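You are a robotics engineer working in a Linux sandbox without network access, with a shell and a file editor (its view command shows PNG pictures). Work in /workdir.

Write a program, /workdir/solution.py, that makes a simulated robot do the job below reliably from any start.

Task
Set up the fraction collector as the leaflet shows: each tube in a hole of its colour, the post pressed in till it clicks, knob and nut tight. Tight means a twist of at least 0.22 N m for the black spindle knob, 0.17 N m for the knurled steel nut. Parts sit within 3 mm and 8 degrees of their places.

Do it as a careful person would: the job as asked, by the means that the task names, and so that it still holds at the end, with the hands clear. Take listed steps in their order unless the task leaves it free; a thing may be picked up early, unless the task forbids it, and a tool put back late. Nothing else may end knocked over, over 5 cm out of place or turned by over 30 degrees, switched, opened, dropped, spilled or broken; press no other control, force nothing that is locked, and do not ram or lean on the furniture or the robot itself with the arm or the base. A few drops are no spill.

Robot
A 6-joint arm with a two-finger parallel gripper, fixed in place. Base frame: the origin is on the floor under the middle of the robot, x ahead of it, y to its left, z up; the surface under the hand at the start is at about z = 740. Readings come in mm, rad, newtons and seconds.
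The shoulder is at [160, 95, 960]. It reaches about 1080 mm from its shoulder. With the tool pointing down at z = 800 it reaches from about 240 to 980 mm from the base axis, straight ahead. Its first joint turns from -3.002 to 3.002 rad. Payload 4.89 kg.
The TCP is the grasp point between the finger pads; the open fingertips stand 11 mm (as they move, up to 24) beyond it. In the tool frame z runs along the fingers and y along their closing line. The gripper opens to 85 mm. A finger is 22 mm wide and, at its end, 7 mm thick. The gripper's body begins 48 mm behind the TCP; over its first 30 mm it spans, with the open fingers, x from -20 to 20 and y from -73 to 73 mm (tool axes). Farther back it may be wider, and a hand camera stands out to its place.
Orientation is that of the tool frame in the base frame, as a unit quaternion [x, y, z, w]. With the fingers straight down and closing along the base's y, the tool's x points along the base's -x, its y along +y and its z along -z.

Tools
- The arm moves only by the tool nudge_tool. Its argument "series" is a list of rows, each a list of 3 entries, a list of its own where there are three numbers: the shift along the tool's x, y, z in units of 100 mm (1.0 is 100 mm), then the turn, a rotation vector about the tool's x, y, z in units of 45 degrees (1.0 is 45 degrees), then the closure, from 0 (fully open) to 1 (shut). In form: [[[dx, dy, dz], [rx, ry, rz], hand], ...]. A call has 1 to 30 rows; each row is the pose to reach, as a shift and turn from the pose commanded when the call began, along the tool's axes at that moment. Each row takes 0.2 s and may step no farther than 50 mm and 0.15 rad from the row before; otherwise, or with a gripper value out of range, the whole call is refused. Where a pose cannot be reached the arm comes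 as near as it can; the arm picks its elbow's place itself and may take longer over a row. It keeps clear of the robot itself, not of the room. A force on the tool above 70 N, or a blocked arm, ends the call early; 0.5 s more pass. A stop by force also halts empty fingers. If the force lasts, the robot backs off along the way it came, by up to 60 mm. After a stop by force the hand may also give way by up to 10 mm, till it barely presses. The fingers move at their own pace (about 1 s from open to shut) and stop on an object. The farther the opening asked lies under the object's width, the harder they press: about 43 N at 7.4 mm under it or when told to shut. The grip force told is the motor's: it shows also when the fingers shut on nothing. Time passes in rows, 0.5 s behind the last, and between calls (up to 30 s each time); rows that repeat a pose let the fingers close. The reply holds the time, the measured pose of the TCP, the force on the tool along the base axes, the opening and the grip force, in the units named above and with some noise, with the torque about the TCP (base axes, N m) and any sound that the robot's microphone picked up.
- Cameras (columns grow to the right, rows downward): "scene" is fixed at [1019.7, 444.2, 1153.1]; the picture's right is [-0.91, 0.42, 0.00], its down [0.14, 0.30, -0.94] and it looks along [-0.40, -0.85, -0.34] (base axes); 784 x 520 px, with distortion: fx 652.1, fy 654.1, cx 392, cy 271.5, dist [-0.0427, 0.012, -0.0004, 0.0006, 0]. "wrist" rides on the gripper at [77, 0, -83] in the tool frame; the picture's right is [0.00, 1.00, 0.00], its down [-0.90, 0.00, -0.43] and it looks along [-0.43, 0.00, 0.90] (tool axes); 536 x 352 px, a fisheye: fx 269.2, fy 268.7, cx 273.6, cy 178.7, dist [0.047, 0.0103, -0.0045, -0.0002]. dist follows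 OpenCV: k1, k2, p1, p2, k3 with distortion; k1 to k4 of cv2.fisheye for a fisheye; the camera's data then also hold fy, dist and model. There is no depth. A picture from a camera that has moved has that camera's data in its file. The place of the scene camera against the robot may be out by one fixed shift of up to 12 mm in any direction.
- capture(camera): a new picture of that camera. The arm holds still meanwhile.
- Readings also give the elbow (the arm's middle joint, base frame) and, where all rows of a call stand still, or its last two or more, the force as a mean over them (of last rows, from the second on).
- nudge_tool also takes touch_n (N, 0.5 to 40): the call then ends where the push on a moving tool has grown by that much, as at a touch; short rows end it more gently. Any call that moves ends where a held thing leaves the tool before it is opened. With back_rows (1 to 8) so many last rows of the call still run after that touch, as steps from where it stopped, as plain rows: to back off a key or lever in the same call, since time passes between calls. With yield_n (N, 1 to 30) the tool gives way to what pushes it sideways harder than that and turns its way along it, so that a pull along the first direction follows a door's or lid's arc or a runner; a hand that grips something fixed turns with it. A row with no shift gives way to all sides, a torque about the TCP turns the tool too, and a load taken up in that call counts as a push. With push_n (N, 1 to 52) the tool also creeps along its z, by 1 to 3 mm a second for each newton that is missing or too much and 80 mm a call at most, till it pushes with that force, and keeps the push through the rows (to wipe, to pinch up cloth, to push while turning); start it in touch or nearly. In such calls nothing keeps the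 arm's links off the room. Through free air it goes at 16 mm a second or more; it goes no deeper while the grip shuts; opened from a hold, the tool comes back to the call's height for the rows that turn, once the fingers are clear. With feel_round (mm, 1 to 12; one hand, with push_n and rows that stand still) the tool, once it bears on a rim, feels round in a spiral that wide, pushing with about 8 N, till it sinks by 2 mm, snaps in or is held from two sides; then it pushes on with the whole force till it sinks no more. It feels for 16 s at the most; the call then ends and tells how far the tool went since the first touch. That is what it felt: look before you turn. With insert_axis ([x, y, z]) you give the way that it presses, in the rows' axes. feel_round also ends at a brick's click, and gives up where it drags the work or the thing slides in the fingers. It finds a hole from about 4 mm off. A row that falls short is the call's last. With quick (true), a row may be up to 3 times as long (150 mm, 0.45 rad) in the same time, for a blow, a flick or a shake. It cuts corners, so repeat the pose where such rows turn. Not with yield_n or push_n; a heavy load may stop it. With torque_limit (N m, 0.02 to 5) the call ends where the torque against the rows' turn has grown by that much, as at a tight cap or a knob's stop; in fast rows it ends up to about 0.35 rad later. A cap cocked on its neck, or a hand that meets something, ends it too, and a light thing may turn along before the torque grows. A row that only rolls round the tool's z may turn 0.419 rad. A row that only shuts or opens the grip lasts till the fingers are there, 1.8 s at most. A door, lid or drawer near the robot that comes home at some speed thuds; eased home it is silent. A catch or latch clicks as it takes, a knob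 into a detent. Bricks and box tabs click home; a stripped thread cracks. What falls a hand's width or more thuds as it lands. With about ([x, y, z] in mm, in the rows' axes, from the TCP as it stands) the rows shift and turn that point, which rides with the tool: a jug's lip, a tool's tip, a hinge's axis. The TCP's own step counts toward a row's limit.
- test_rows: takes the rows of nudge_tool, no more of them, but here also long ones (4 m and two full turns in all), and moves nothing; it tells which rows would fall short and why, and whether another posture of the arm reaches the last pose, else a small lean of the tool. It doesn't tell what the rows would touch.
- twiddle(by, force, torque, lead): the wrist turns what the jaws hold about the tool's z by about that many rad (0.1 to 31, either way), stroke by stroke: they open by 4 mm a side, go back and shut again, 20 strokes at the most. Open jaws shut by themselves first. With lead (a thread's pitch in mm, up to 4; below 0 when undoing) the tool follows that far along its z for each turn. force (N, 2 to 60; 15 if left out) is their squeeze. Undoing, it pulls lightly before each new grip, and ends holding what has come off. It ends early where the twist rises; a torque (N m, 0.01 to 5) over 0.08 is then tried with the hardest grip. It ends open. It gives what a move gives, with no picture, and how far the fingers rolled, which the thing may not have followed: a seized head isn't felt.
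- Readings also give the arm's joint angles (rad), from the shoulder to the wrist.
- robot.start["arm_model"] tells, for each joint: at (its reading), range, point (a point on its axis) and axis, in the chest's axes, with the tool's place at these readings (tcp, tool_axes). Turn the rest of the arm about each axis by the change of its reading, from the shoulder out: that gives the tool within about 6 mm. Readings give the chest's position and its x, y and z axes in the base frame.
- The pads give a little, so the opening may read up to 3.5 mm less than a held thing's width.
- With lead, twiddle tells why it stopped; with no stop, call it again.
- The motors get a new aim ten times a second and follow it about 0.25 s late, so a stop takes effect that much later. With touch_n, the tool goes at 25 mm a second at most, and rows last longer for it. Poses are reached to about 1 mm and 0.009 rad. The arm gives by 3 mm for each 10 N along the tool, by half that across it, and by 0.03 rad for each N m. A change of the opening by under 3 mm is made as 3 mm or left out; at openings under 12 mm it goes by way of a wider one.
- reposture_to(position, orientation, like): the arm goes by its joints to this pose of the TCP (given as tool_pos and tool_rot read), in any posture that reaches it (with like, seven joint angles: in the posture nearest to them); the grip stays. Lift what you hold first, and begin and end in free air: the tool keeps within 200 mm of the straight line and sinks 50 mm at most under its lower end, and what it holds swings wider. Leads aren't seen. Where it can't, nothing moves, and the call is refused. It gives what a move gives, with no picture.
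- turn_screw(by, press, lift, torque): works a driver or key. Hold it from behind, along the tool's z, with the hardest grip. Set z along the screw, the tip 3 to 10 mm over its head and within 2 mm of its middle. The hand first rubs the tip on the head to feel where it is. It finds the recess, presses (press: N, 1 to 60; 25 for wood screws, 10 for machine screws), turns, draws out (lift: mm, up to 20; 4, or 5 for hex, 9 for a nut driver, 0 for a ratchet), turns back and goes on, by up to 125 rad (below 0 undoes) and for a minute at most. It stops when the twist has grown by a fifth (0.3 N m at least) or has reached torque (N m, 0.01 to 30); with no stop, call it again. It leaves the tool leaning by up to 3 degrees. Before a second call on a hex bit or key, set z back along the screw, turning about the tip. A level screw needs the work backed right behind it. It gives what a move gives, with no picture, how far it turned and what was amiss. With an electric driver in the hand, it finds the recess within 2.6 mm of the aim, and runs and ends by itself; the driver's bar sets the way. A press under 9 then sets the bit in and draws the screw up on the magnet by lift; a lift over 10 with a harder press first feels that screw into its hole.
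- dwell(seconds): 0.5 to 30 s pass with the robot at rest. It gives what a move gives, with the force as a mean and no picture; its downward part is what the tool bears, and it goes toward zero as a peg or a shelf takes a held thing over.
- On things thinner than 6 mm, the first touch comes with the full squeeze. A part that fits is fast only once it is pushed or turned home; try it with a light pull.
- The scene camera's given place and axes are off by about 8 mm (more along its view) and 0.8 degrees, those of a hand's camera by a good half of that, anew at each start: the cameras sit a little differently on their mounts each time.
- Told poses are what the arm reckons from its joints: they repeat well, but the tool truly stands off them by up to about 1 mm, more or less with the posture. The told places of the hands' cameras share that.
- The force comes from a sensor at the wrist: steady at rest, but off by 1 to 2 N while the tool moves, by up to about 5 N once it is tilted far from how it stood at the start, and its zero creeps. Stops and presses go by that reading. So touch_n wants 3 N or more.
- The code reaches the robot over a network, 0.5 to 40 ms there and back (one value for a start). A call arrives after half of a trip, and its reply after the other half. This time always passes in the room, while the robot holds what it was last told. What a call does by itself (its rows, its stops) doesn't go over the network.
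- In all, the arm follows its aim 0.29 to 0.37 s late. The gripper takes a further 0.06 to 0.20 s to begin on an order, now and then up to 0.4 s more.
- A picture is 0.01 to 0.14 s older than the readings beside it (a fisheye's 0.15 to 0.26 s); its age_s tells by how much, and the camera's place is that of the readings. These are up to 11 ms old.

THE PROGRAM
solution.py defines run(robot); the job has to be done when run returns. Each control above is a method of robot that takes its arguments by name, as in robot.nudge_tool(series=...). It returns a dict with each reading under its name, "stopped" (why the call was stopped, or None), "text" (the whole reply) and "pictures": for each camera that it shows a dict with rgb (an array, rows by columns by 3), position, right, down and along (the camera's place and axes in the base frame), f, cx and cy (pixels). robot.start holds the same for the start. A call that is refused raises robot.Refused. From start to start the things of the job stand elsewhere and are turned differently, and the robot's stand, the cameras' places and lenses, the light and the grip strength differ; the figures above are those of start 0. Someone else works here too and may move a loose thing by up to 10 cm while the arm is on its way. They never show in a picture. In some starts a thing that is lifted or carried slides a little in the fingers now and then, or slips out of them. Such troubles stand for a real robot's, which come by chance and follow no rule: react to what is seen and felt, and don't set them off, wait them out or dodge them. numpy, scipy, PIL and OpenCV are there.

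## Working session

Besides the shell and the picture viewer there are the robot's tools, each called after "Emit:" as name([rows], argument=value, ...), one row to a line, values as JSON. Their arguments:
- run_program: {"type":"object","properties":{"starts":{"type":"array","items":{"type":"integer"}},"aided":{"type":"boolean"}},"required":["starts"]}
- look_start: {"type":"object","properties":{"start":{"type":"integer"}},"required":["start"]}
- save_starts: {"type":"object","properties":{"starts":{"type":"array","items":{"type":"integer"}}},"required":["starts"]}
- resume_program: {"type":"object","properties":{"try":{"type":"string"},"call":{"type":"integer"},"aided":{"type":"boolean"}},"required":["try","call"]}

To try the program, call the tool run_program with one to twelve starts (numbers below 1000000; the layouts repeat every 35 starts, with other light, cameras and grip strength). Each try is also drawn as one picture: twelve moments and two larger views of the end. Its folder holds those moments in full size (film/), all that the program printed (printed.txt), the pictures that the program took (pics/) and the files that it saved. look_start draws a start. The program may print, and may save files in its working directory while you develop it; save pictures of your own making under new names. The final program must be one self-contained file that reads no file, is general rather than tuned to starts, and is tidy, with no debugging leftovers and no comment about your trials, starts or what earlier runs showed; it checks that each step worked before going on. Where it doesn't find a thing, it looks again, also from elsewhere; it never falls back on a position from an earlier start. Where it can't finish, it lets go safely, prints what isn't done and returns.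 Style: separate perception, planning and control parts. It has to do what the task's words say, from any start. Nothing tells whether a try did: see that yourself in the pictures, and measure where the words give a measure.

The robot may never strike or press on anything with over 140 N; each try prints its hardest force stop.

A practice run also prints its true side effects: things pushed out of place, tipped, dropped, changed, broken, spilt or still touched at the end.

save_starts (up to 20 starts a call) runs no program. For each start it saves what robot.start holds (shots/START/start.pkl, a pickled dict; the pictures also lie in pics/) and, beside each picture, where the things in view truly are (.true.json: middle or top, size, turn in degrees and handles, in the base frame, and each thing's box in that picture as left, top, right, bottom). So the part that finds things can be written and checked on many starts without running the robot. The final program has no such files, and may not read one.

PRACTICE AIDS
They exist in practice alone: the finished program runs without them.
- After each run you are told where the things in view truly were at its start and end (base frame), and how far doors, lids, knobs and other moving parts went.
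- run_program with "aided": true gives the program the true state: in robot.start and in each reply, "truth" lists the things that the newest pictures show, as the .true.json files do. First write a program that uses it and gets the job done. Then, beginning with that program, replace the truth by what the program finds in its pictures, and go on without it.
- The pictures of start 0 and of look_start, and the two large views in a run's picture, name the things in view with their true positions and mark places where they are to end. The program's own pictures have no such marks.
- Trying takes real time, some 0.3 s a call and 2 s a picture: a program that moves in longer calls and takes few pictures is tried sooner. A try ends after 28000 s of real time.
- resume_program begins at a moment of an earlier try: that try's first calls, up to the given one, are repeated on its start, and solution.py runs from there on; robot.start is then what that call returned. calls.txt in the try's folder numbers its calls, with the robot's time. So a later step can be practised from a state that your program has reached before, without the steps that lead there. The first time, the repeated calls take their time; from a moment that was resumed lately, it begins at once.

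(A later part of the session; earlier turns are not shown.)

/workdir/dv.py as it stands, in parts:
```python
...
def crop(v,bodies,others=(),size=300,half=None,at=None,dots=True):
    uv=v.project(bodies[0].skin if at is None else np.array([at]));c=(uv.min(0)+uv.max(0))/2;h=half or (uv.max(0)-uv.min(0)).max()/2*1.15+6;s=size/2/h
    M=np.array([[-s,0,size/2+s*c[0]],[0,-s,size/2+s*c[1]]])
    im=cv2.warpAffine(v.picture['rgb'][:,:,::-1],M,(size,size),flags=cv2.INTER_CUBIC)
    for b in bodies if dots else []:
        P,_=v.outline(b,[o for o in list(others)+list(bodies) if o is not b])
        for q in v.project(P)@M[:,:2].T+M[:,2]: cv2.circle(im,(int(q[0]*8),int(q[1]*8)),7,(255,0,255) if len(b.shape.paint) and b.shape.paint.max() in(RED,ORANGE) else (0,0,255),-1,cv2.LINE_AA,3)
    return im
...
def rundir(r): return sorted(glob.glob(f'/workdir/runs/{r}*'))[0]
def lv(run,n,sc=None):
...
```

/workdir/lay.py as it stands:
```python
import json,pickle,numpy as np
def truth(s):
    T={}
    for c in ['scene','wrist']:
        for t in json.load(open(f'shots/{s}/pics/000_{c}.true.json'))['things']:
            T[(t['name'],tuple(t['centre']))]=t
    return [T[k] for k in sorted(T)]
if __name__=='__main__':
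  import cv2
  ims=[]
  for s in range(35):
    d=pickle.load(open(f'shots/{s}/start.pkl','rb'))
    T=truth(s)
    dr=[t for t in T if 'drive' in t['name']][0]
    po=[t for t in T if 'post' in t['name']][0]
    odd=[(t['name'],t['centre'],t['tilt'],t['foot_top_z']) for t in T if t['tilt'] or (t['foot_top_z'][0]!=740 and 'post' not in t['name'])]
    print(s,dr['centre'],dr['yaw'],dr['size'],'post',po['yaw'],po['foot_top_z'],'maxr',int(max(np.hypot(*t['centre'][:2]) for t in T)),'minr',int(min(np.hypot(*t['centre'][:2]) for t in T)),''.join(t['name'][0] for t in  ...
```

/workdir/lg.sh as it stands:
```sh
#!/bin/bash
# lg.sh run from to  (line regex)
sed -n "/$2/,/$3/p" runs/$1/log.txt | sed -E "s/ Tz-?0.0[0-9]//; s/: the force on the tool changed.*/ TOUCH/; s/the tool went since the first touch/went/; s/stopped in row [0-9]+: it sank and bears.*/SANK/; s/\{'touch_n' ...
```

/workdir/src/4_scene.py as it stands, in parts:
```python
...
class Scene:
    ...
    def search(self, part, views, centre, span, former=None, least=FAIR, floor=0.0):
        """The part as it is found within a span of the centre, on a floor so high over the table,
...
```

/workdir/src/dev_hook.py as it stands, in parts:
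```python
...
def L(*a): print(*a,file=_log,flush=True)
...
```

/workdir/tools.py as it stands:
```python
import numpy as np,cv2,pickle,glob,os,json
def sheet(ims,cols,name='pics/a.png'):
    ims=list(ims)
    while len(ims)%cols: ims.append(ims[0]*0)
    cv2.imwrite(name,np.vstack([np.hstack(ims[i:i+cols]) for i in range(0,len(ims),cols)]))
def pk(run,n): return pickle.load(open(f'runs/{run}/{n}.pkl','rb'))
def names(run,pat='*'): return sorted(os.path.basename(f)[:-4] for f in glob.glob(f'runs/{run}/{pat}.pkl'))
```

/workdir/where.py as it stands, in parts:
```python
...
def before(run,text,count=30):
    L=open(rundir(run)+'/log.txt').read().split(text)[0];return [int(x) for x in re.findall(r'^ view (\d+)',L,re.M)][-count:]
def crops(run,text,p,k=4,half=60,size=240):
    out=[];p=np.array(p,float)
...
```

Emit:
run_program(starts=[112,123,131,110,117,120])

```text
start 112: the program ran to its end; ended at 1871 s after 671 calls; force stops 0; side effects: none; picture: runs/029_start112/film.png
truly, at the start (base frame, mm): collector drive middle [657.0, -230.0, 802.0], turned -90.0 degrees; silver turntable middle [610.0, -4.0, 758.0], turned -91.0 degrees; black tube disc middle [544.0, -485.0, 750.0], turned -174.0 degrees; red collection tube middle [789.0, 209.0, 775.0], turned 104.0 degrees; red collection tube middle [691.0, -571.0, 775.0], turned 48.0 degrees; green collection tube middle [584.0, 191.0, 775.0], turned 128.0 degrees; green collection tube middle [779.0, -606.0, 775.0], turned -73.0 degrees; green collection tube middle [398.0, -55.0, 775.0], turned -161.0 degrees; yellow collection tube middle [814.0, -427.0, 770.0], turned -57.0 degrees; blue collection tube middle [774.0, -13.0, 779.0], turned -92.0 degrees; blue collection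 tube middle [506.0, -279.0, 775.0], turned 0.0 degrees; orange drip arm middle [415.0, -200.0, 746.0], turned -74.0 degrees; purple drop counter middle [842.0, 108.0, 752.0], turned -15.0 degrees; steel drip cup middle [486.0, 179.0, 765.0], turned 63.0 degrees; black spindle knob middle [442.0, 46.0, 751.0], turned 58.0 degrees; square post middle [685.0, 113.0, 802.0], turned -91.0 degrees
truly, at the end (base frame, mm): collector drive middle [656.0, -230.0, 802.0], turned -90.0 degrees; silver turntable middle [660.0, -210.0, 814.0], turned -114.0 degrees; black tube disc middle [660.0, -210.0, 842.0], turned -90.0 degrees; red collection tube middle [717.0, -211.0, 835.0], turned 116.0 degrees; red collection tube middle [700.0, -251.0, 835.0], turned 158.0 degrees; green collection tube middle [660.0, -152.0, 835.0], turned 91.0 degrees; green collection tube middle [619.0, -169.0, 835.0], turned -5.0 degrees; green collection tube middle [701.0, -169.0, 835.0], turned 178.0 degrees; yellow collection tube middle [602.0, -210.0, 835.0], turned -96.0 degrees; blue collection tube middle [659.0, -269.0, 835.0], turned -114.0 degrees; blue collection tube middle [619.0, -251.0, 835.0], turned 7.0 degrees; orange drip arm middle [701.0, -280.0, 890.0], turned -91.0 degrees; purple drop counter middle [701.0, -251.0, 898.0], turned -44.0 degrees; steel drip cup middle [701.0, -251.0, 915.0], turned 21.0 degrees; black spindle knob middle [660.0, -210.0, 863.0], turned -34.0 degrees; square post middle [701.0, -310.0, 848.0], turned -91.0 degrees
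Trouble: the turntable slipped out of the fingers.
Trouble: the turntable slipped out of the fingers.
Trouble: the turntable slipped out of the fingers.
Trouble: the knob slipped out of the fingers.
Trouble: the red tube slipped out of the fingers.
Trouble: the hand met something on its way.
Trouble: the post did not go in.
Trouble: the nut slipped out of the fingers.
All is set up.

start 123: the program ran to its end; ended at 3284 s after 1159 calls; force stops 0; side effects: none; picture: runs/029_start123/film.png
truly, at the start (base frame, mm): collector drive middle [707.0, 170.0, 802.0], turned -90.0 degrees; silver turntable middle [665.0, 385.0, 758.0], turned -90.0 degrees; black tube disc middle [665.0, -45.0, 750.0], turned -110.0 degrees; red collection tube middle [865.0, 431.0, 775.0], turned -112.0 degrees; red collection tube middle [671.0, -199.0, 775.0], turned -74.0 degrees; green collection tube middle [912.0, 466.0, 775.0], turned -78.0 degrees; green collection tube middle [830.0, 129.0, 775.0], turned -35.0 degrees; green collection tube middle [534.0, 253.0, 775.0], turned -174.0 degrees; yellow collection tube middle [874.0, -81.0, 775.0], turned -25.0 degrees; blue collection tube middle [752.0, 607.0, 775.0], turned -21.0 degrees; blue collection tube middle [795.0, -199.0, 775.0], turned 12.0 degrees; orange drip arm middle [533.0, 182.0, 746.0], turned -50.0 degrees; purple drop counter middle [517.0, 571.0, 752.0], turned -89.0 degrees; steel drip cup middle [442.0, 196.0, 765.0], turned 11.0 degrees; black spindle knob middle [487.0, 326.0, 751.0], turned 57.0 degrees; square post middle [714.0, 507.0, 802.0], turned -106.0 degrees
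truly, at the end (base frame, mm): collector drive middle [706.0, 170.0, 802.0], turned -90.0 degrees; silver turntable middle [710.0, 190.0, 814.0], turned -118.0 degrees; black tube disc middle [710.0, 190.0, 842.0], turned -91.0 degrees; red collection tube middle [767.0, 189.0, 835.0], turned -43.0 degrees; red collection tube middle [671.0, -199.0, 775.0], turned -74.0 degrees; green collection tube middle [669.0, 231.0, 835.0], turned -70.0 degrees; green collection tube middle [751.0, 231.0, 835.0], turned -71.0 degrees; green collection tube middle [710.0, 248.0, 835.0], turned 160.0 degrees; yellow collection tube middle [651.0, 190.0, 835.0], turned 14.0 degrees; blue collection tube middle [709.0, 132.0, 835.0], turned -46.0 degrees; blue collection tube middle [668.0, 149.0, 835.0], turned -16.0 degrees; orange drip arm middle [751.0, 120.0, 889.0], turned -90.0 degrees; purple drop counter middle [750.0, 149.0, 895.0], turned -18.0 degrees; steel drip cup middle [437.0, 251.0, 765.0], turned -131.0 degrees; black spindle knob middle [749.0, 145.0, 850.0], turned 145.0 degrees; square post middle [751.0, 90.0, 848.0], turned 180.0 degrees
Trouble: the knob slipped out of the fingers.
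Trouble: there is no room to take the knob.
Trouble: there is no room to take the knob.
Trouble: the knob was not found.
Trouble: the knob was not found.
SKIPPED knob
Trouble: the hand met something on its way.
Trouble: the hand met something on its way.
Trouble: the red tube did not go in.
Trouble: the red tube did not go in.
Trouble: the hand met something on its way.
SKIPPED red tube
Trouble: the red tube slipped out of the fingers.
Trouble: the nut slipped out of the fingers.
Trouble: there is no room to take the nut.
Trouble: there is no room to take the nut.
Trouble: there is no room to take the nut.
Trouble: there is no room to take the nut.
SKIPPED nut
Trouble: the drip cup slipped out of the fingers.
Trouble: the drip cup is not yet the right way up.
Trouble: the drip cup slipped out of the fingers.
Trouble: the drip cup is not yet the right way up.
Trouble: the drip cup is not yet the right way up.
SKIPPED drip cup
All is set up.

start 131: the program ran to its end; ended at 2893 s after 945 calls; force stops 0; side effects: none; picture: runs/029_start131/film.png
truly, at the start (base frame, mm): collector drive middle [415.0, 514.0, 802.0], turned -45.0 degrees; silver turntable middle [242.0, 623.0, 758.0], turned -44.0 degrees; black tube disc middle [566.0, 192.0, 750.0], turned 94.0 degrees; red collection tube middle [330.0, 813.0, 775.0], turned 61.0 degrees; red collection tube middle [580.0, 392.0, 775.0], turned -102.0 degrees; green collection tube middle [78.0, 516.0, 775.0], turned 70.0 degrees; green collection tube middle [757.0, 473.0, 775.0], turned 163.0 degrees; green collection tube middle [342.0, 670.0, 775.0], turned 50.0 degrees; yellow collection tube middle [718.0, 423.0, 775.0], turned -74.0 degrees; blue collection tube middle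 [151.0, 513.0, 775.0], turned -30.0 degrees; blue collection tube middle [773.0, 343.0, 751.0], turned -108.0 degrees; orange drip arm middle [413.0, 307.0, 746.0], turned -146.0 degrees; purple drop counter middle [69.0, 834.0, 752.0], turned -107.0 degrees; steel drip cup middle [129.0, 426.0, 765.0], turned 119.0 degrees; black spindle knob middle [-51.0, 611.0, 751.0], turned -11.0 degrees; square post middle [174.0, 852.0, 802.0], turned -29.0 degrees
truly, at the end (base frame, mm): 
Trouble: the knob slipped out of the fingers.
Trouble: the blue tube slipped out of the fingers.
Trouble: the blue tube slipped out of the fingers.
Trouble: the nut slipped out of the fingers.
Trouble: the nut was not found.
Trouble: the nut was not found.
Trouble: the nut was not found.
Trouble: the nut was not found.
Trouble: the nut was not found.
SKIPPED nut
Trouble: the drop counter slipped out of the fingers.
Trouble: the drip cup slipped out of the fingers.
Trouble: the drip cup is not yet the right way up.
Trouble: the drip cup slipped out of the fingers.
Trouble: the drip cup is not yet the right way up.
Trouble: the drip cup is not yet the right way up.
SKIPPED drip cup
All is set up.

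start 110: the program ran to its end; ended at 1472 s after 548 calls; force stops 0; side effects: none; picture: runs/029_start110/film.png
truly, at the start (base frame, mm): collector drive middle [514.0, -556.0, 802.0], turned -135.0 degrees; silver turntable middle [605.0, -351.0, 758.0], turned -127.0 degrees; black tube disc middle [333.0, -679.0, 750.0], turned -155.0 degrees; red collection tube middle [485.0, -258.0, 775.0], turned 160.0 degrees; red collection tube middle [213.0, -561.0, 775.0], turned 120.0 degrees; green collection tube middle [551.0, -146.0, 775.0], turned -176.0 degrees; green collection tube middle [575.0, -664.0, 775.0], turned -52.0 degrees; green collection tube middle [796.0, -490.0, 775.0], turned 66.0 degrees; yellow collection tube middle [351.0, -927.0, 775.0], turned -91.0 degrees; blue collection tube middle [744.0, -373.0, 775.0], turned -28.0 degrees; blue collection tube middle [298.0, -437.0, 775.0], turned 67.0 degrees; orange drip arm middle [411.0, -474.0, 746.0], turned -143.0 degrees; purple drop counter middle [810.0, -333.0, 752.0], turned 110.0 degrees; steel drip cup middle [711.0, -182.0, 765.0], turned 70.0 degrees; black spindle knob middle [433.0, -379.0, 751.0], turned 56.0 degrees; square post middle [767.0, -321.0, 802.0], turned -135.0 degrees
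truly, at the end (base frame, mm): collector drive middle [514.0, -556.0, 802.0], turned -135.0 degrees; silver turntable middle [531.0, -544.0, 814.0], turned -148.0 degrees; black tube disc middle [530.0, -544.0, 842.0], turned -135.0 degrees; red collection tube middle [530.0, -602.0, 835.0], turned 140.0 degrees; red collection tube middle [572.0, -585.0, 835.0], turned -89.0 degrees; green collection tube middle [531.0, -486.0, 835.0], turned -176.0 degrees; green collection tube middle [589.0, -544.0, 835.0], turned -75.0 degrees; green collection tube middle [571.0, -503.0, 835.0], turned 55.0 degrees; yellow collection tube middle [489.0, -503.0, 835.0], turned -53.0 degrees; blue collection tube middle [490.0, -586.0, 835.0], turned -99.0 degrees; blue collection tube middle [472.0, -545.0, 835.0], turned 61.0 degrees; orange drip arm middle [510.0, -623.0, 890.0], turned -135.0 degrees; purple drop counter middle [226.0, -1029.0, 754.0], turned -52.0 degrees; steel drip cup middle [711.0, -182.0, 765.0], turned 70.0 degrees; black spindle knob middle [531.0, -544.0, 863.0], turned 107.0 degrees; square post middle [489.0, -644.0, 848.0], turned -135.0 degrees
Trouble: the knob slipped out of the fingers.
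Trouble: the red tube slipped out of the fingers.
Trouble: the nut slipped out of the fingers.
Trouble: the drop counter slipped out of the fingers.
Trouble: there is no room to take the drop counter.
Trouble: there is no room to take the drop counter.
Trouble: there is no room to take the drop counter.
Trouble: there is no room to take the drop counter.
Trouble: the drop counter could not be fitted.
Not done: drop counter, drip cup

start 117: the program ran to its end; ended at 1363 s after 509 calls; force stops 0; side effects: none; picture: runs/029_start117/film.png
truly, at the start (base frame, mm): collector drive middle [757.0, -230.0, 802.0], turned -90.0 degrees; silver turntable middle [713.0, -23.0, 758.0], turned -94.0 degrees; black tube disc middle [649.0, -452.0, 750.0], turned -93.0 degrees; red collection tube middle [534.0, 123.0, 775.0], turned -179.0 degrees; red collection tube middle [850.0, -618.0, 775.0], turned -49.0 degrees; green collection tube middle [940.0, 75.0, 775.0], turned 59.0 degrees; green collection tube middle [594.0, -158.0, 775.0], turned 74.0 degrees; green collection tube middle [567.0, -45.0, 775.0], turned -120.0 degrees; yellow collection tube middle [878.0, -220.0, 775.0], turned -76.0 degrees; blue collection tube middle [703.0, 217.0, 775.0], turned -132.0 degrees; blue collection tube middle [887.0, -147.0, 775.0], turned -20.0 degrees; orange drip arm middle [578.0, -279.0, 746.0], turned -141.0 degrees; purple drop counter middle [827.0, 159.0, 752.0], turned -143.0 degrees; steel drip cup middle [960.0, 157.0, 765.0], turned -54.0 degrees; black spindle knob middle [486.0, -170.0, 751.0], turned -112.0 degrees; square post middle [771.0, 117.0, 802.0], turned -91.0 degrees
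truly, at the end (base frame, mm): collector drive middle [756.0, -230.0, 802.0], turned -90.0 degrees; silver turntable middle [760.0, -210.0, 814.0], turned -108.0 degrees; black tube disc middle [760.0, -210.0, 842.0], turned -90.0 degrees; red collection tube middle [818.0, -208.0, 835.0], turned -164.0 degrees; red collection tube middle [801.0, -251.0, 836.0], turned -133.0 degrees; green collection tube middle [719.0, -169.0, 835.0], turned 84.0 degrees; green collection tube middle [801.0, -169.0, 835.0], turned 43.0 degrees; green collection tube middle [760.0, -151.0, 835.0], turned -127.0 degrees; yellow collection tube middle [702.0, -210.0, 835.0], turned -79.0 degrees; blue collection tube middle [760.0, -268.0, 836.0], turned -167.0 degrees; blue collection tube middle [719.0, -251.0, 835.0], turned -31.0 degrees; orange drip arm middle [801.0, -279.0, 889.0], turned -90.0 degrees; purple drop counter middle [801.0, -250.0, 895.0], turned -175.0 degrees; steel drip cup middle [801.0, -250.0, 912.0], turned -83.0 degrees; black spindle knob middle [760.0, -210.0, 863.0], turned -7.0 degrees; square post middle [801.0, -310.0, 848.0], turned -90.0 degrees
Trouble: the knob slipped out of the fingers.
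Trouble: the fingers met something on their way to the knob.
Trouble: the nut slipped out of the fingers.
Trouble: the fingers met something on their way to the nut.
Trouble: the fingers met something on their way to the nut.
Trouble: the fingers met something on their way to the nut.
Trouble: there is no room to take the nut.
SKIPPED nut
All is set up.

start 120: the program ran to its end; ended at 1863 s after 694 calls; force stops 0; side effects: none; picture: runs/029_start120/film.png
truly, at the start (base frame, mm): collector drive middle [627.0, 372.0, 802.0], turned -45.0 degrees; silver turntable middle [421.0, 481.0, 758.0], turned 130.0 degrees; black tube disc middle [755.0, 176.0, 750.0], turned -64.0 degrees; red collection tube middle [696.0, 479.0, 775.0], turned 52.0 degrees; red collection tube middle [915.0, 104.0, 775.0], turned 0.0 degrees; green collection tube middle [472.0, 586.0, 775.0], turned 124.0 degrees; green collection tube middle [971.0, 258.0, 775.0], turned -147.0 degrees; green collection tube middle [559.0, 699.0, 775.0], turned 76.0 degrees; yellow collection tube middle [932.0, 158.0, 775.0], turned -27.0 degrees; blue collection tube middle [611.0, 588.0, 775.0], turned -36.0 degrees; blue collection tube middle [617.0, 116.0, 775.0], turned 16.0 degrees; orange drip arm middle [520.0, 173.0, 746.0], turned 44.0 degrees; purple drop counter middle [316.0, 618.0, 752.0], turned 156.0 degrees; steel drip cup middle [408.0, 299.0, 765.0], turned 105.0 degrees; black spindle knob middle [539.0, 272.0, 751.0], turned -148.0 degrees; square post middle [393.0, 626.0, 802.0], turned -45.0 degrees
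truly, at the end (base frame, mm): collector drive middle [627.0, 372.0, 802.0], turned -45.0 degrees; silver turntable middle [615.0, 389.0, 814.0], turned 111.0 degrees; black tube disc middle [615.0, 389.0, 842.0], turned -45.0 degrees; red collection tube middle [673.0, 390.0, 835.0], turned 48.0 degrees; red collection tube middle [656.0, 430.0, 835.0], turned 59.0 degrees; green collection tube middle [615.0, 447.0, 835.0], turned 78.0 degrees; green collection tube middle [557.0, 389.0, 835.0], turned -80.0 degrees; green collection tube middle [575.0, 430.0, 835.0], turned 61.0 degrees; yellow collection tube middle [574.0, 347.0, 835.0], turned -4.0 degrees; blue collection tube middle [656.0, 347.0, 835.0], turned -52.0 degrees; blue collection tube middle [615.0, 331.0, 835.0], turned 21.0 degrees; orange drip arm middle [694.0, 369.0, 890.0], turned -46.0 degrees; purple drop counter middle [673.0, 389.0, 898.0], turned -20.0 degrees; steel drip cup middle [673.0, 389.0, 915.0], turned 168.0 degrees; black spindle knob middle [615.0, 389.0, 863.0], turned 135.0 degrees; square post middle [715.0, 347.0, 848.0], turned -46.0 degrees
Trouble: the knob slipped out of the fingers.
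Trouble: the knob slipped out of the fingers.
Trouble: the post slipped out of the fingers.
Trouble: the nut slipped out of the fingers.
Trouble: the nut is not yet the right way up.
Trouble: the drop counter slipped out of the fingers.
Trouble: the drip cup slipped out of the fingers.
Trouble: the drip cup slipped out of the fingers.
All is set up.
```

```bash
cd /workdir && ./lg.sh 029_start112 "== STEP turntable" "== STEP tube disc" | grep -v -E "^ \.[0-9]+ n[0-9]+ .* w(85|4[0-9])\.[0-9]/0$" | cut -c1-150 | head -80
```

```text
== STEP turntable call 34
 grasp turntable(610.1,-4.3,0.8 y0.0) 610.1,-4.3,40.4 h-0 t0.0 o44 None slack 14.0 0.4s
 view 18 721.0,-114.3,96.4 h19 t-0.1
 view 19 609.4,-4.6,74.8 h-0 t0.2
 confirm [18, 19] -0.00 turntable(610.6,-3.9,-0.5 y0.0) d [ 0.5 0.4 -1.2]
 search turntable turntable(552.2,-12.1,-0.2 y0.0) 0.80 0s
 confirm [19] 0.80 turntable(552.2,-12.1,-0.2 y0.0) d [ 0. 0. -0.]
 grasp turntable(552.2,-12.1,-0.2 y0.0) 552.2,-12.1,39.4 h-1 t0.0 o44 None slack 14.0 0.4s
 view 20 668.0,-12.2,71.5 h-1 t-16.0
 view 21 552.0,-12.3,73.8 h-1 t-0.5
 confirm [20, 21] 0.70 turntable(552.1,-12.1,-0.7 y-0.0) d [-0. 0. -0.5]
 grasp turntable(552.1,-12.1,-0.7 y-0.0) 552.1,-12.1,38.9 h-1 t0.0 o44 None slack 14.0 0.4s
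 .45 T5 n11 552.7,-12.4,38.3 h-1 t0.1 F[ 0.8 0.6 -0.5] w44.1/0
 .46 n3 552.6,-12.3,38.3 h-1 t0.1 F[0.8 0.7 0. ] w31.9/35
 .47 T14 n6 552.4,-12.4,69.1 h-1 t0.2 F[-0.2 0.3 0.3] w18.8/0 stopped in row 3: the held thing left the tool; the commanded pose is now the measured o
!! TROUBLE the turntable slipped out of the fingers
 .48 n7 527.0,-9.1,204.7 h-1 t0.1 F[-0.5 0.1 -0.1] w18.8/0
 view 22 527.0,-9.1,204.7 h-1 t0.1
 .50 n9 608.6,-185.6,164.8 h-1 t0.1 F[-0.2 -0.2 -0. ] w18.8/0
 view 23 608.6,-185.6,164.8 h-1 t0.1
 .52 n14 618.9,163.7,164.2 h-1 t-0.2 F[ 0.1 0.1 -0.3] w18.8/0
 view 24 618.9,163.7,164.2 h-1 t-0.2
 .54 n9 698.0,-13.4,191.8 h-1 t-16.2 F[ 1. 0.3 -0.3] w18.8/0
 view 25 698.0,-13.4,191.8 h-1 t-16.2
 search turntable turntable(551.7,-12.6,-0.2 y-0.0) 0.71 1s
 .56 n8 520.5,-8.2,187.9 h-1 t0.0 F[ 0.3 0.2 -0.7] w18.8/0
 view 26 520.5,-8.2,187.9 h-1 t0.0
 .58 n10 606.8,-195.5,145.8 h-1 t0.0 F[0.2 0.1 0.1] w18.8/0
 view 27 606.8,-195.5,145.8 h-1 t0.0
 .60 n15 617.5,172.2,147.2 h-1 t0.0 F[ 0.4 0.1 -0.1] w18.8/0
 view 28 617.5,172.2,147.2 h-1 t0.0
 search turntable turntable(551.7,-12.4,0.1 y-0.0) 0.69 1s
 inspected turntable(551.7,-12.6,-0.2 y-0.0) -> turntable(551.7,-12.4,0.1 y-0.0)
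 grasp turntable(551.7,-12.4,0.1 y-0.0) 551.7,-12.4,39.6 h-1 t0.0 o44 None slack 14.0 0.6s
 view 29 667.2,-13.3,71.5 h-1 t-15.7
 view 30 551.6,-11.8,73.8 h-1 t0.0
 confirm [29, 30] 0.72 turntable(551.7,-12.3,-0.8 y-0.0) d [-0. 0.1 -0.9]
 grasp turntable(551.7,-12.3,-0.8 y-0.0) 551.7,-12.3,38.7 h-1 t0.0 o44 None slack 14.0 0.6s
 .67 T5 n11 551.4,-12.3,38.4 h-1 t0.0 F[0.5 0.8 0.3] w44.1/0
 .68 n3 551.4,-12.3,38.5 h-1 t0.0 F[0.4 0.9 0.6] w31.9/35
 .69 T14 n6 551.6,-12.2,77.5 h-1 t0.0 F[0.3 0.2 0.1] w18.8/0 stopped in row 4: the held thing left the tool; the commanded pose is now the measured on
!! TROUBLE the turntable slipped out of the fingers
 .70 n7 527.4,-9.1,212.2 h-1 t0.0 F[-0.1 0.4 -0.1] w18.8/0
 view 31 527.4,-9.1,212.2 h-1 t0.0
 .72 n9 609.1,-185.4,172.5 h-1 t0.0 F[ 0.3 -0.1 -0.2] w18.8/0
 view 32 609.1,-185.4,172.5 h-1 t0.0
 .74 n14 617.1,163.7,173.9 h-1 t0.0 F[ 0.3 0.1 -0.1] w18.8/0
 view 33 617.1,163.7,173.9 h-1 t0.0
 .76 n9 698.8,-13.4,198.5 h-1 t-16.0 F[ 0.7 0.6 -0.1] w18.8/0
 view 34 698.8,-13.4,198.5 h-1 t-16.0
 search turntable turntable(551.0,-13.0,-0.3 y0.0) 0.71 1s
 .78 n8 519.9,-9.2,188.3 h-1 t0.1 F[0.3 0.4 0.5] w18.8/0
 view 35 519.9,-9.2,188.3 h-1 t0.1
 .80 n10 606.0,-196.3,146.4 h-1 t0.1 F[ 0.3 0.4 -0. ] w18.8/0
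 view 36 606.0,-196.3,146.4 h-1 t0.1
 .82 n15 618.8,172.0,146.1 h-2 t-0.2 F[0.6 0.3 0. ] w18.8/0
 view 37 618.8,172.0,146.1 h-2 t-0.2
 search turntable turntable(551.2,-12.5,0.1 y-0.0) 0.69 0s
 inspected turntable(551.0,-13.0,-0.3 y0.0) -> turntable(551.2,-12.5,0.1 y-0.0)
 grasp turntable(551.2,-12.5,0.1 y-0.0) 551.2,-12.5,39.6 h-1 t0.0 o44 None slack 14.0 0.5s
 view 38 666.5,-12.5,72.0 h-2 t-15.9
 view 39 551.3,-13.7,74.3 h-1 t-0.2
 confirm [38, 39] 0.72 turntable(551.4,-12.9,-0.6 y-0.0) d [ 0.2 -0.4 -0.7]
 grasp turntable(551.4,-12.9,-0.6 y-0.0) 551.4,-12.9,39.0 h-1 t0.0 o44 None slack 14.0 0.7s
 .89 T5 n11 551.2,-13.0,38.9 h-1 t-0.2 F[0.9 0.2 0.5] w44.1/0
 .90 n3 551.1,-12.8,39.0 h-1 t0.0 F[ 0.2 -0.2 0.6] w31.9/36
 .91 T14 n6 551.4,-13.4,88.9 h-1 t0.0 F[-0.5 0.1 -2.4] w31.9/35
!! TESTDROP
 .92 n6 610.4,-93.5,188.5 h-7 t-0.0 F[-0.2 0.4 0.5] w44.5/0 heard: thud
!! TROUBLE the turntable slipped out of the fingers
 .93 n7 586.2,-85.4,324.0 h-10 t0.2 F[ 0.4 -0.1 -0.1] w19.6/0
 view 40 586.2,-85.4,324.0 h-10 t0.2
 .95 n9 641.6,-272.3,283.4 h-10 t0.2 F[ 0.3 0. -0.1] w19.6/0
 view 41 641.6,-272.3,283.4 h-10 t0.2
 .97 n12 701.4,70.9,283.9 h-10 t-0.1 F[ 0.2 1.1 -0. ] w19.6/0
 view 42 701.4,70.9,283.9 h-10 t-0.1
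 .99 n9 756.1,-114.8,310.9 h-10 t-16.4 F[0.2 0.3 0.1] w19.6/0
 view 43 756.1,-114.8,310.9 h-10 t-16.4
 search turntable turntable(583.6,-48.9,-0.7 y0.0) 0.69 1s
 .101 n12 553.3,-43.0,187.0 h-6 t0.2 F[ 0.6 -0.1 0.3] w19.6/0
```

```bash
cd /workdir && grep -n -B12 -A3 "hand met something" runs/029_start112/log.txt | cut -c1-190; ./lg.sh 029_start112 "== STEP post" "did not go in" | tail -42 | cut -c1-150
```

```text
675- confirm [145, 146] 0.58 post(685.1,112.7,4.0 y-0.4) d [ 0.1  0.3 -0.2]
676- grasp post(685.1,112.7,4.0 y-0.4) 685.1,112.7,92.5 h-0 t0.0 o27 None slack 19.2 0.2s
677-  .459 t1142  n3 685.1,112.4,159.4 h-0 t-0.5 F[ 0.4 -0.3  0.9] Tz0.05 w28.9/0
678-  .460 t1147 {'touch_n': 5} n19 685.5,112.6,92.4 h-0 t-0.5 F[ 0.3 -0.4  0.8] Tz0.04 w28.9/0
679-  .461 t1149  n3 685.5,112.7,92.4 h-0 t-0.5 F[ 0.4 -0.5  1.1] Tz0.03 w14.1/35
680-  .462 t1152 {'touch_n': 14} n6 685.2,112.7,143.0 h-0 t-0.5 F[ 0.8 -0.1 -0.2] Tz0.03 w14.1/35
681-  .463 t1157  n22 814.3,-319.3,142.1 h-6 t-15.5 F[ 1.2 -0.3 -0.9] Tz0.05 w14.1/35
682- held 0.51 d [ 3.9  0.  -3.2] a5.4
683- view 147 814.3,-319.3,142.1 h-6 t-15.5
684-  .465 t1160  n11 698.4,-309.9,179.3 h-0 t4.9 F[-0.5 -0.5 13. ] Tz0.04 w14.1/34
685-  .466 t1162  n4 696.7,-310.3,178.0 h-0 t5.4 F[-2.   0.9 27.8] Tz0.06 w14.1/35
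686-  .467 t1163  n5 696.8,-309.4,204.0 h0 t4.7 F[ 0.4 -0.5  0.1] Tz0.02 w14.1/35
687:!! TROUBLE the hand met something on its way
688-  .468 t1166  n10 814.9,-234.0,129.5 h-26 t0.1 F[ 0.8 -0.4 -0.2] Tz0.03 w14.1/35
689- held 0.52 d [-6.   0.5  7.6] a5.6
690- view 148 814.9,-234.0,129.5 h-26 t0.1
 .485 {'torque_limit': 0.15} n3 704.7,-307.2,173.5 h1 t-6.7 F[ 2.1 -3.9 8. ] w14.1/35
 .486 n3 704.8,-307.7,173.5 h1 t-6.8 F[ 1.7 -2.8 6.7] w14.1/35
 held 0.44 d [-6.6 -0.4 5.9] a4.8
 view 150 704.8,-307.7,173.5 h1 t-6.8
 inserted False err [ 0.8 1.8 29.7] aside 14.7
 .488 n3 703.9,-306.1,178.1 h1 t-6.9 F[0.1 0.1 0.2] w14.1/35
 .489 n10 817.2,-317.5,142.0 h-6 t-16.1 F[ 1.2 -0.9 -1.1] w14.1/36
 held 0.56 d [ 0.8 -0.5 7.7] a0.0
 view 151 817.2,-317.5,142.0 h-6 t-16.1
 .491 n10 702.5,-309.8,181.9 h0 t-0.6 F[ 0.5 -0.2 -0.2] w14.1/35
 held 0.57 d [ 0.3 -0.3 7.9] a0.1
 view 152 702.5,-309.8,181.9 h0 t-0.6
 confirm [152, 151] 0.74 socket(659.2,-210.3,-0.6 y-89.3) d [-1.2 -0.8 0.1]
 insert seat 702.4,-309.4,145.6 h-0 t-0.5
 .493 n3 702.6,-309.8,174.9 h0 t-0.6 F[0.3 0.2 0.1] w14.1/34
 .494 T5 n15 702.9,-309.9,172.2 h0 t-0.6 F[ 0.3 -0.1 0. ] w14.1/34 stopped in row 3 TOUCH
 .495 FEEL n5 701.7,-309.8,153.7 h0 t0.1 F[-1.3 -0.2 5.8] w14.1/34 went: [-1.4, 0.2, -5.5] SANK
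 .496 n3 701.7,-309.8,153.7 h0 t0.0 F[-0.2 -0.7 0.7] w14.1/35
 .497 {'torque_limit': 0.15} n3 702.1,-309.5,153.7 h0 t-0.2 F[-2.4 -0.3 0.4] w14.1/34 stopped in row 3: the torque grew by the amount asked; the comma
 .498 n3 702.1,-309.5,153.7 h0 t-0.2 F[-1. -0.5 0.3] w14.1/36
 .499 T5 n8 702.0,-309.5,153.3 h0 t-0.2 F[ 0. -0.9 -0.3] w14.1/35 stopped in row 3 TOUCH
 .500 FEEL n5 697.9,-310.0,151.3 h0 t0.6 F[-0.7 0. 7.2] w14.1/35 went: [-3.9, -0.6, -1.9] SANK
 .501 n3 697.9,-310.0,151.3 h0 t0.6 F[ 1.6 -0.2 0.1] w14.1/35
 .502 {'torque_limit': 0.15} n3 699.2,-309.9,151.6 h0 t-0.3 F[ 0.9 -0.1 0.5] w14.1/35
 .503 T5 n7 699.2,-309.9,151.6 h0 t-0.3 F[ 0.4 -0.2 0.5] w14.1/34 stopped in row 3 TOUCH
 .504 FEEL n5 699.1,-311.9,150.9 h0 t-1.8 F[0.6 0.3 7.1] w14.1/35 went: [-0.1, -2.0, -0.4] SANK
 .505 n3 699.3,-311.9,151.0 h0 t-1.8 F[0.7 1.4 0.6] w14.1/35
 .506 {'torque_limit': 0.15} n3 698.6,-311.4,151.1 h0 t-1.4 F[ 3. 0. -0.6] w14.1/35 stopped in row 3: the torque grew by the amount asked; the command
 .507 n3 698.6,-311.4,151.1 h0 t-1.4 F[1.4 0.4 0.3] w14.1/35
 held 0.48 d [-14. -0.1 0. ] a11.9
 view 153 698.6,-311.4,151.1 h0 t-1.4
 inserted False err [-1.8 -1.4 12. ] aside 5.4
 .509 n5 698.2,-311.2,182.8 h0 t-1.3 F[ 0.6 -0.2 -0.6] w14.1/34
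 set_down 0.0
 .510 n13 475.7,-338.8,132.9 h-39 t-12.5 F[ 0.9 -0.6 -0.3] w14.1/35
 held 0.47 d [-8. 0.3 6. ] a5.8
 view 154 475.7,-338.8,132.9 h-39 t-12.5
 .512 n4 473.8,-338.6,115.0 h-39 t-6.1 F[ 0.5 -0.4 0.2] w14.1/35
 .513 T3.5 n15 473.8,-338.4,99.8 h-39 t-6.1 F[ 0.5 -0.2 0.6] w14.1/35 stopped in row 10 TOUCH
 .514 n3 473.8,-338.4,99.8 h-39 t-6.1 F[ 0.5 -0.3 0.3] w26.0/0
 .515 n6 473.4,-337.7,160.0 h-39 t-6.1 F[ 0.5 -0.3 0.1] w26.0/0
!! TROUBLE the post did not go in
```

```bash
cd /workdir && cat > hs.py <<'EOF'
import glob,re,sys,numpy as np
n=0;tot={}
for d in sorted(glob.glob('runs/0[12][0-9]_*')):
    try: L=open(d+'/log.txt').read()
    except: continue
    if int(d[5:8])<19: continue
    for s in L.split('== STEP ')[1:]:
        name=s.split(' call')[0];tot[name]=tot.get(name,0)+1
        if not re.search(sys.argv[1],name): continue
        H=[(float(m[1]),[float(x) for x in m[2].split()],float(m[3])) for m in re.finditer(r'held (-?[\d.]+) d \[(.*?)\] a([\d.]+)',s)]
        if any(max(map(abs,h[1]))>2.4 or h[2]>3 for h in H):
            print(d[5:],name,' | '.join('%.0f:%.0f,%.0f a%.0f'%(h[0]*100,h[1][0],h[1][2],h[2]) for h in H[:9]),'feel',s.count('feel_round'),'TROUBLE'*s.count('TROUBLE'))
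print(tot)
EOF
python hs.py post
```

```text
020_start54 post 72:-0,-0 a0 | 69:-0,-0 a0 | 48:9,-0 a6 feel 1 
029_start112 post 51:4,-3 a5 | 52:-6,8 a6 | 53:-7,7 a6 | 44:-7,6 a5 | 56:1,8 a0 | 57:0,8 a0 | 48:-14,0 a12 | 47:-8,6 a6 | 73:-1,6 a0 feel 6 TROUBLETROUBLE
029_start120 post 46:-3,-9 a0 | 51:-2,-9 a0 | 33:-4,-11 a0 feel 1 TROUBLE
{'turntable': 53, 'tube disc': 53, 'knob': 51, 'yellow tube': 50, 'blue tube': 99, 'red tube': 93, 'green tube': 138, 'post': 46, 'drip arm': 44, 'nut': 44, 'drop counter': 43, 'drip cup': 40}
```

```bash
cd /workdir && python hs.py "tube$|knob|nut|arm|counter|cup|disc|turntable" | cut -c1-170 | grep -v -E "^02[68]" | head -90
```

```text
019_start12 knob 51:-3,4 a0 | 72:-0,0 a0 | 55:-1,0 a0 | 58:-1,-0 a0 | 54:-1,0 a0 feel 0 TROUBLE
019_start13 drip arm 82:-2,0 a1 | 85:-2,0 a1 | 82:-3,0 a1 | 74:-3,-0 a4 feel 1 
019_start16 red tube 45:-0,-0 a0 | 57:3,-4 a0 | 39:0,-0 a0 feel 0 
019_start16 drip arm 89:2,0 a1 | 93:2,1 a1 | 86:2,1 a4 | 84:3,1 a4 feel 0 
019_start5 drip arm 83:0,0 a0 | 90:0,0 a0 | 79:0,0 a0 | 79:-0,0 a4 feel 1 
020_start41 tube disc 89:-0,-0 a0 | 71:-4,6 a2 | 65:-4,7 a2 | 61:-4,6 a1 feel 0 
020_start55 turntable 62:-1,-0 a0 | 69:-1,-0 a0 | 66:-1,-0 a0 | 46:-3,-3 a0 feel 1 
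020_start56 nut 64:1,0 a5 | 84:-1,-0 a0 | 66:1,0 a5 | 81:-0,-0 a0 | 64:0,0 a0 | 60:-0,0 a0 | 67:0,-0 a0 feel 0 TROUBLETROUBLE
023_start64 tube disc 84:3,0 a0 | 85:2,0 a0 | 69:3,0 a0 | 78:3,0 a0 feel 0 
023_start65 turntable 66:0,-0 a0 | 73:0,0 a0 | 68:-0,-0 a0 | 48:0,-4 a0 feel 1 
023_start67 turntable 55:0,-2 a0 | 69:0,-1 a0 | 60:0,-1 a0 | 42:1,-4 a0 feel 1 
023_start67 yellow tube 52:0,0 a0 | 74:3,0 a0 | 42:1,-0 a0 feel 1 
023_start67 red tube 41:1,7 a0 | 46:1,8 a0 | 28:1,8 a0 feel 0 
023_start67 green tube 41:1,1 a0 | 49:-3,0 a4 | 30:-3,1 a4 feel 0 
023_start68 red tube 59:-8,-1 a7 | 57:-8,-2 a6 | 40:-8,-2 a7 feel 0 
023_start69 blue tube 67:-1,0 a0 | 64:-0,0 a0 | 36:6,-2 a7 feel 1 
023_start69 drip arm 85:0,0 a0 | 87:0,0 a0 | 84:0,0 a0 | 77:-0,-1 a3 feel 1 
024_start71 green tube 37:2,0 a0 | 57:4,3 a0 | 38:4,3 a0 feel 0 
024_start77 yellow tube 64:-1,-0 a0 | 54:-1,-0 a0 | 53:-0,0 a0 | 53:2,-1 a7 feel 1 
024_start88 blue tube 65:-0,0 a0 | 62:-3,0 a3 | 46:-0,-0 a0 feel 0 
024_start88 nut 70:0,0 a0 | 64:0,0 a0 | 55:-1,0 a6 feel 1 
024_start88 drop counter 59:-3,-0 a0 | 60:-1,-0 a0 | 52:-1,-0 a0 | 35:8,-5 a12 feel 1 
024_start96 drip arm 83:-2,-0 a1 | 87:-3,-0 a1 | 80:-2,-0 a1 feel 0 
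024_start96 drop counter 69:-3,-0 a0 | 72:-0,0 a0 | 64:-1,0 a0 | 45:-0,-0 a0 feel 1 
025_start71 yellow tube 52:-1,6 a0 | 53:-1,5 a0 | 35:-1,5 a0 feel 0 
025_start71 drip arm 81:-0,0 a1 | 85:-0,-0 a1 | 55:-3,3 a1 feel 3 
029_start110 red tube 52:-2,4 a0 | 54:1,0 a0 | 51:1,0 a0 feel 1 
029_start110 nut 48:0,6 a0 | 55:0,0 a0 | 92:-0,-0 a0 | 59:-0,0 a0 | 66:-0,0 a0 feel 0 TROUBLE
029_start112 tube disc 84:0,0 a4 | 77:0,0 a4 | 80:0,0 a4 | 81:0,0 a4 feel 1 
029_start112 knob 55:-3,4 a0 | 69:0,0 a0 | 54:-1,-0 a0 | 51:-1,0 a0 | 52:-0,0 a0 feel 0 TROUBLE
029_start112 green tube 69:-4,-1 a3 | 60:-7,-2 a5 | 37:-7,-2 a5 feel 0 
029_start117 knob 46:-2,4 a6 | 72:-2,-0 a0 | 69:-0,0 a0 | 54:-0,-0 a0 | 66:-0,0 a0 feel 0 TROUBLETROUBLE
029_start117 drop counter 56:-1,0 a5 | 57:0,0 a0 | 59:1,-0 a0 feel 1 
029_start120 knob 49:1,0 a0 | 39:0,5 a8 | 65:-1,0 a0 | 61:-1,0 a0 | 61:-0,0 a0 feel 0 TROUBLETROUBLE
029_start120 nut 61:-0,-0 a0 | 60:-1,-0 a0 | 53:-2,0 a6 | 82:-0,0 a0 | 68:-0,0 a0 | 71:0,0 a0 feel 0 TROUBLETROUBLE
029_start123 turntable 44:-0,4 a0 | 32:0,8 a5 | 39:-0,8 a4 | 25:-1,8 a6 feel 3 
029_start123 red tube 47:0,6 a0 | 44:-6,-7 a4 | 6:10,-14 a19 | 13:-14,-5 a6 | 4:-7,-0 a6 | 1:-1,-0 a0 | 2:-0,0 a0 | 2:-0,0 a0 | -1:0,0 a0 feel 12 TROUBLETROUBLETROUBLETRO
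029_start123 drop counter 55:2,0 a0 | 50:-1,0 a0 | 50:-4,5 a5 | 43:-9,5 a13 | 53:-6,0 a11 | 49:-9,4 a13 | 36:-7,0 a14 feel 4 
029_start131 blue tube 35:0,-0 a0 | 47:4,-3 a5 | 58:-2,4 a0 | 54:-2,4 a0 feel 0 TROUBLE
{'turntable': 53, 'tube disc': 53, 'knob': 51, 'yellow tube': 50, 'blue tube': 99, 'red tube': 93, 'green tube': 138, 'post': 46, 'drip arm': 44, 'nut': 44, 'drop counter
```

```bash
cd /workdir && cat > t37.py <<'EOF'
from dv import *
out=[]
for run,n in [('029_start112',k) for k in (147,148,149,151,152,153,154)]+[('029_start110',0)]:
    if n==0:
        L=open(rundir(run)+'/log.txt').read().split('== STEP post')[1];n=int(re.search(r'held.*\n view (\d+)',L)[1])
    v,sc=lv(run,n);im=crop(v,[v.held],size=300);cv2.putText(im,str(n),(3,14),0,.5,(0,255,255));out.append(im)
sheet(out,4)
EOF
OMP_NUM_THREADS=1 python t37.py
```

```text
(no output)
```

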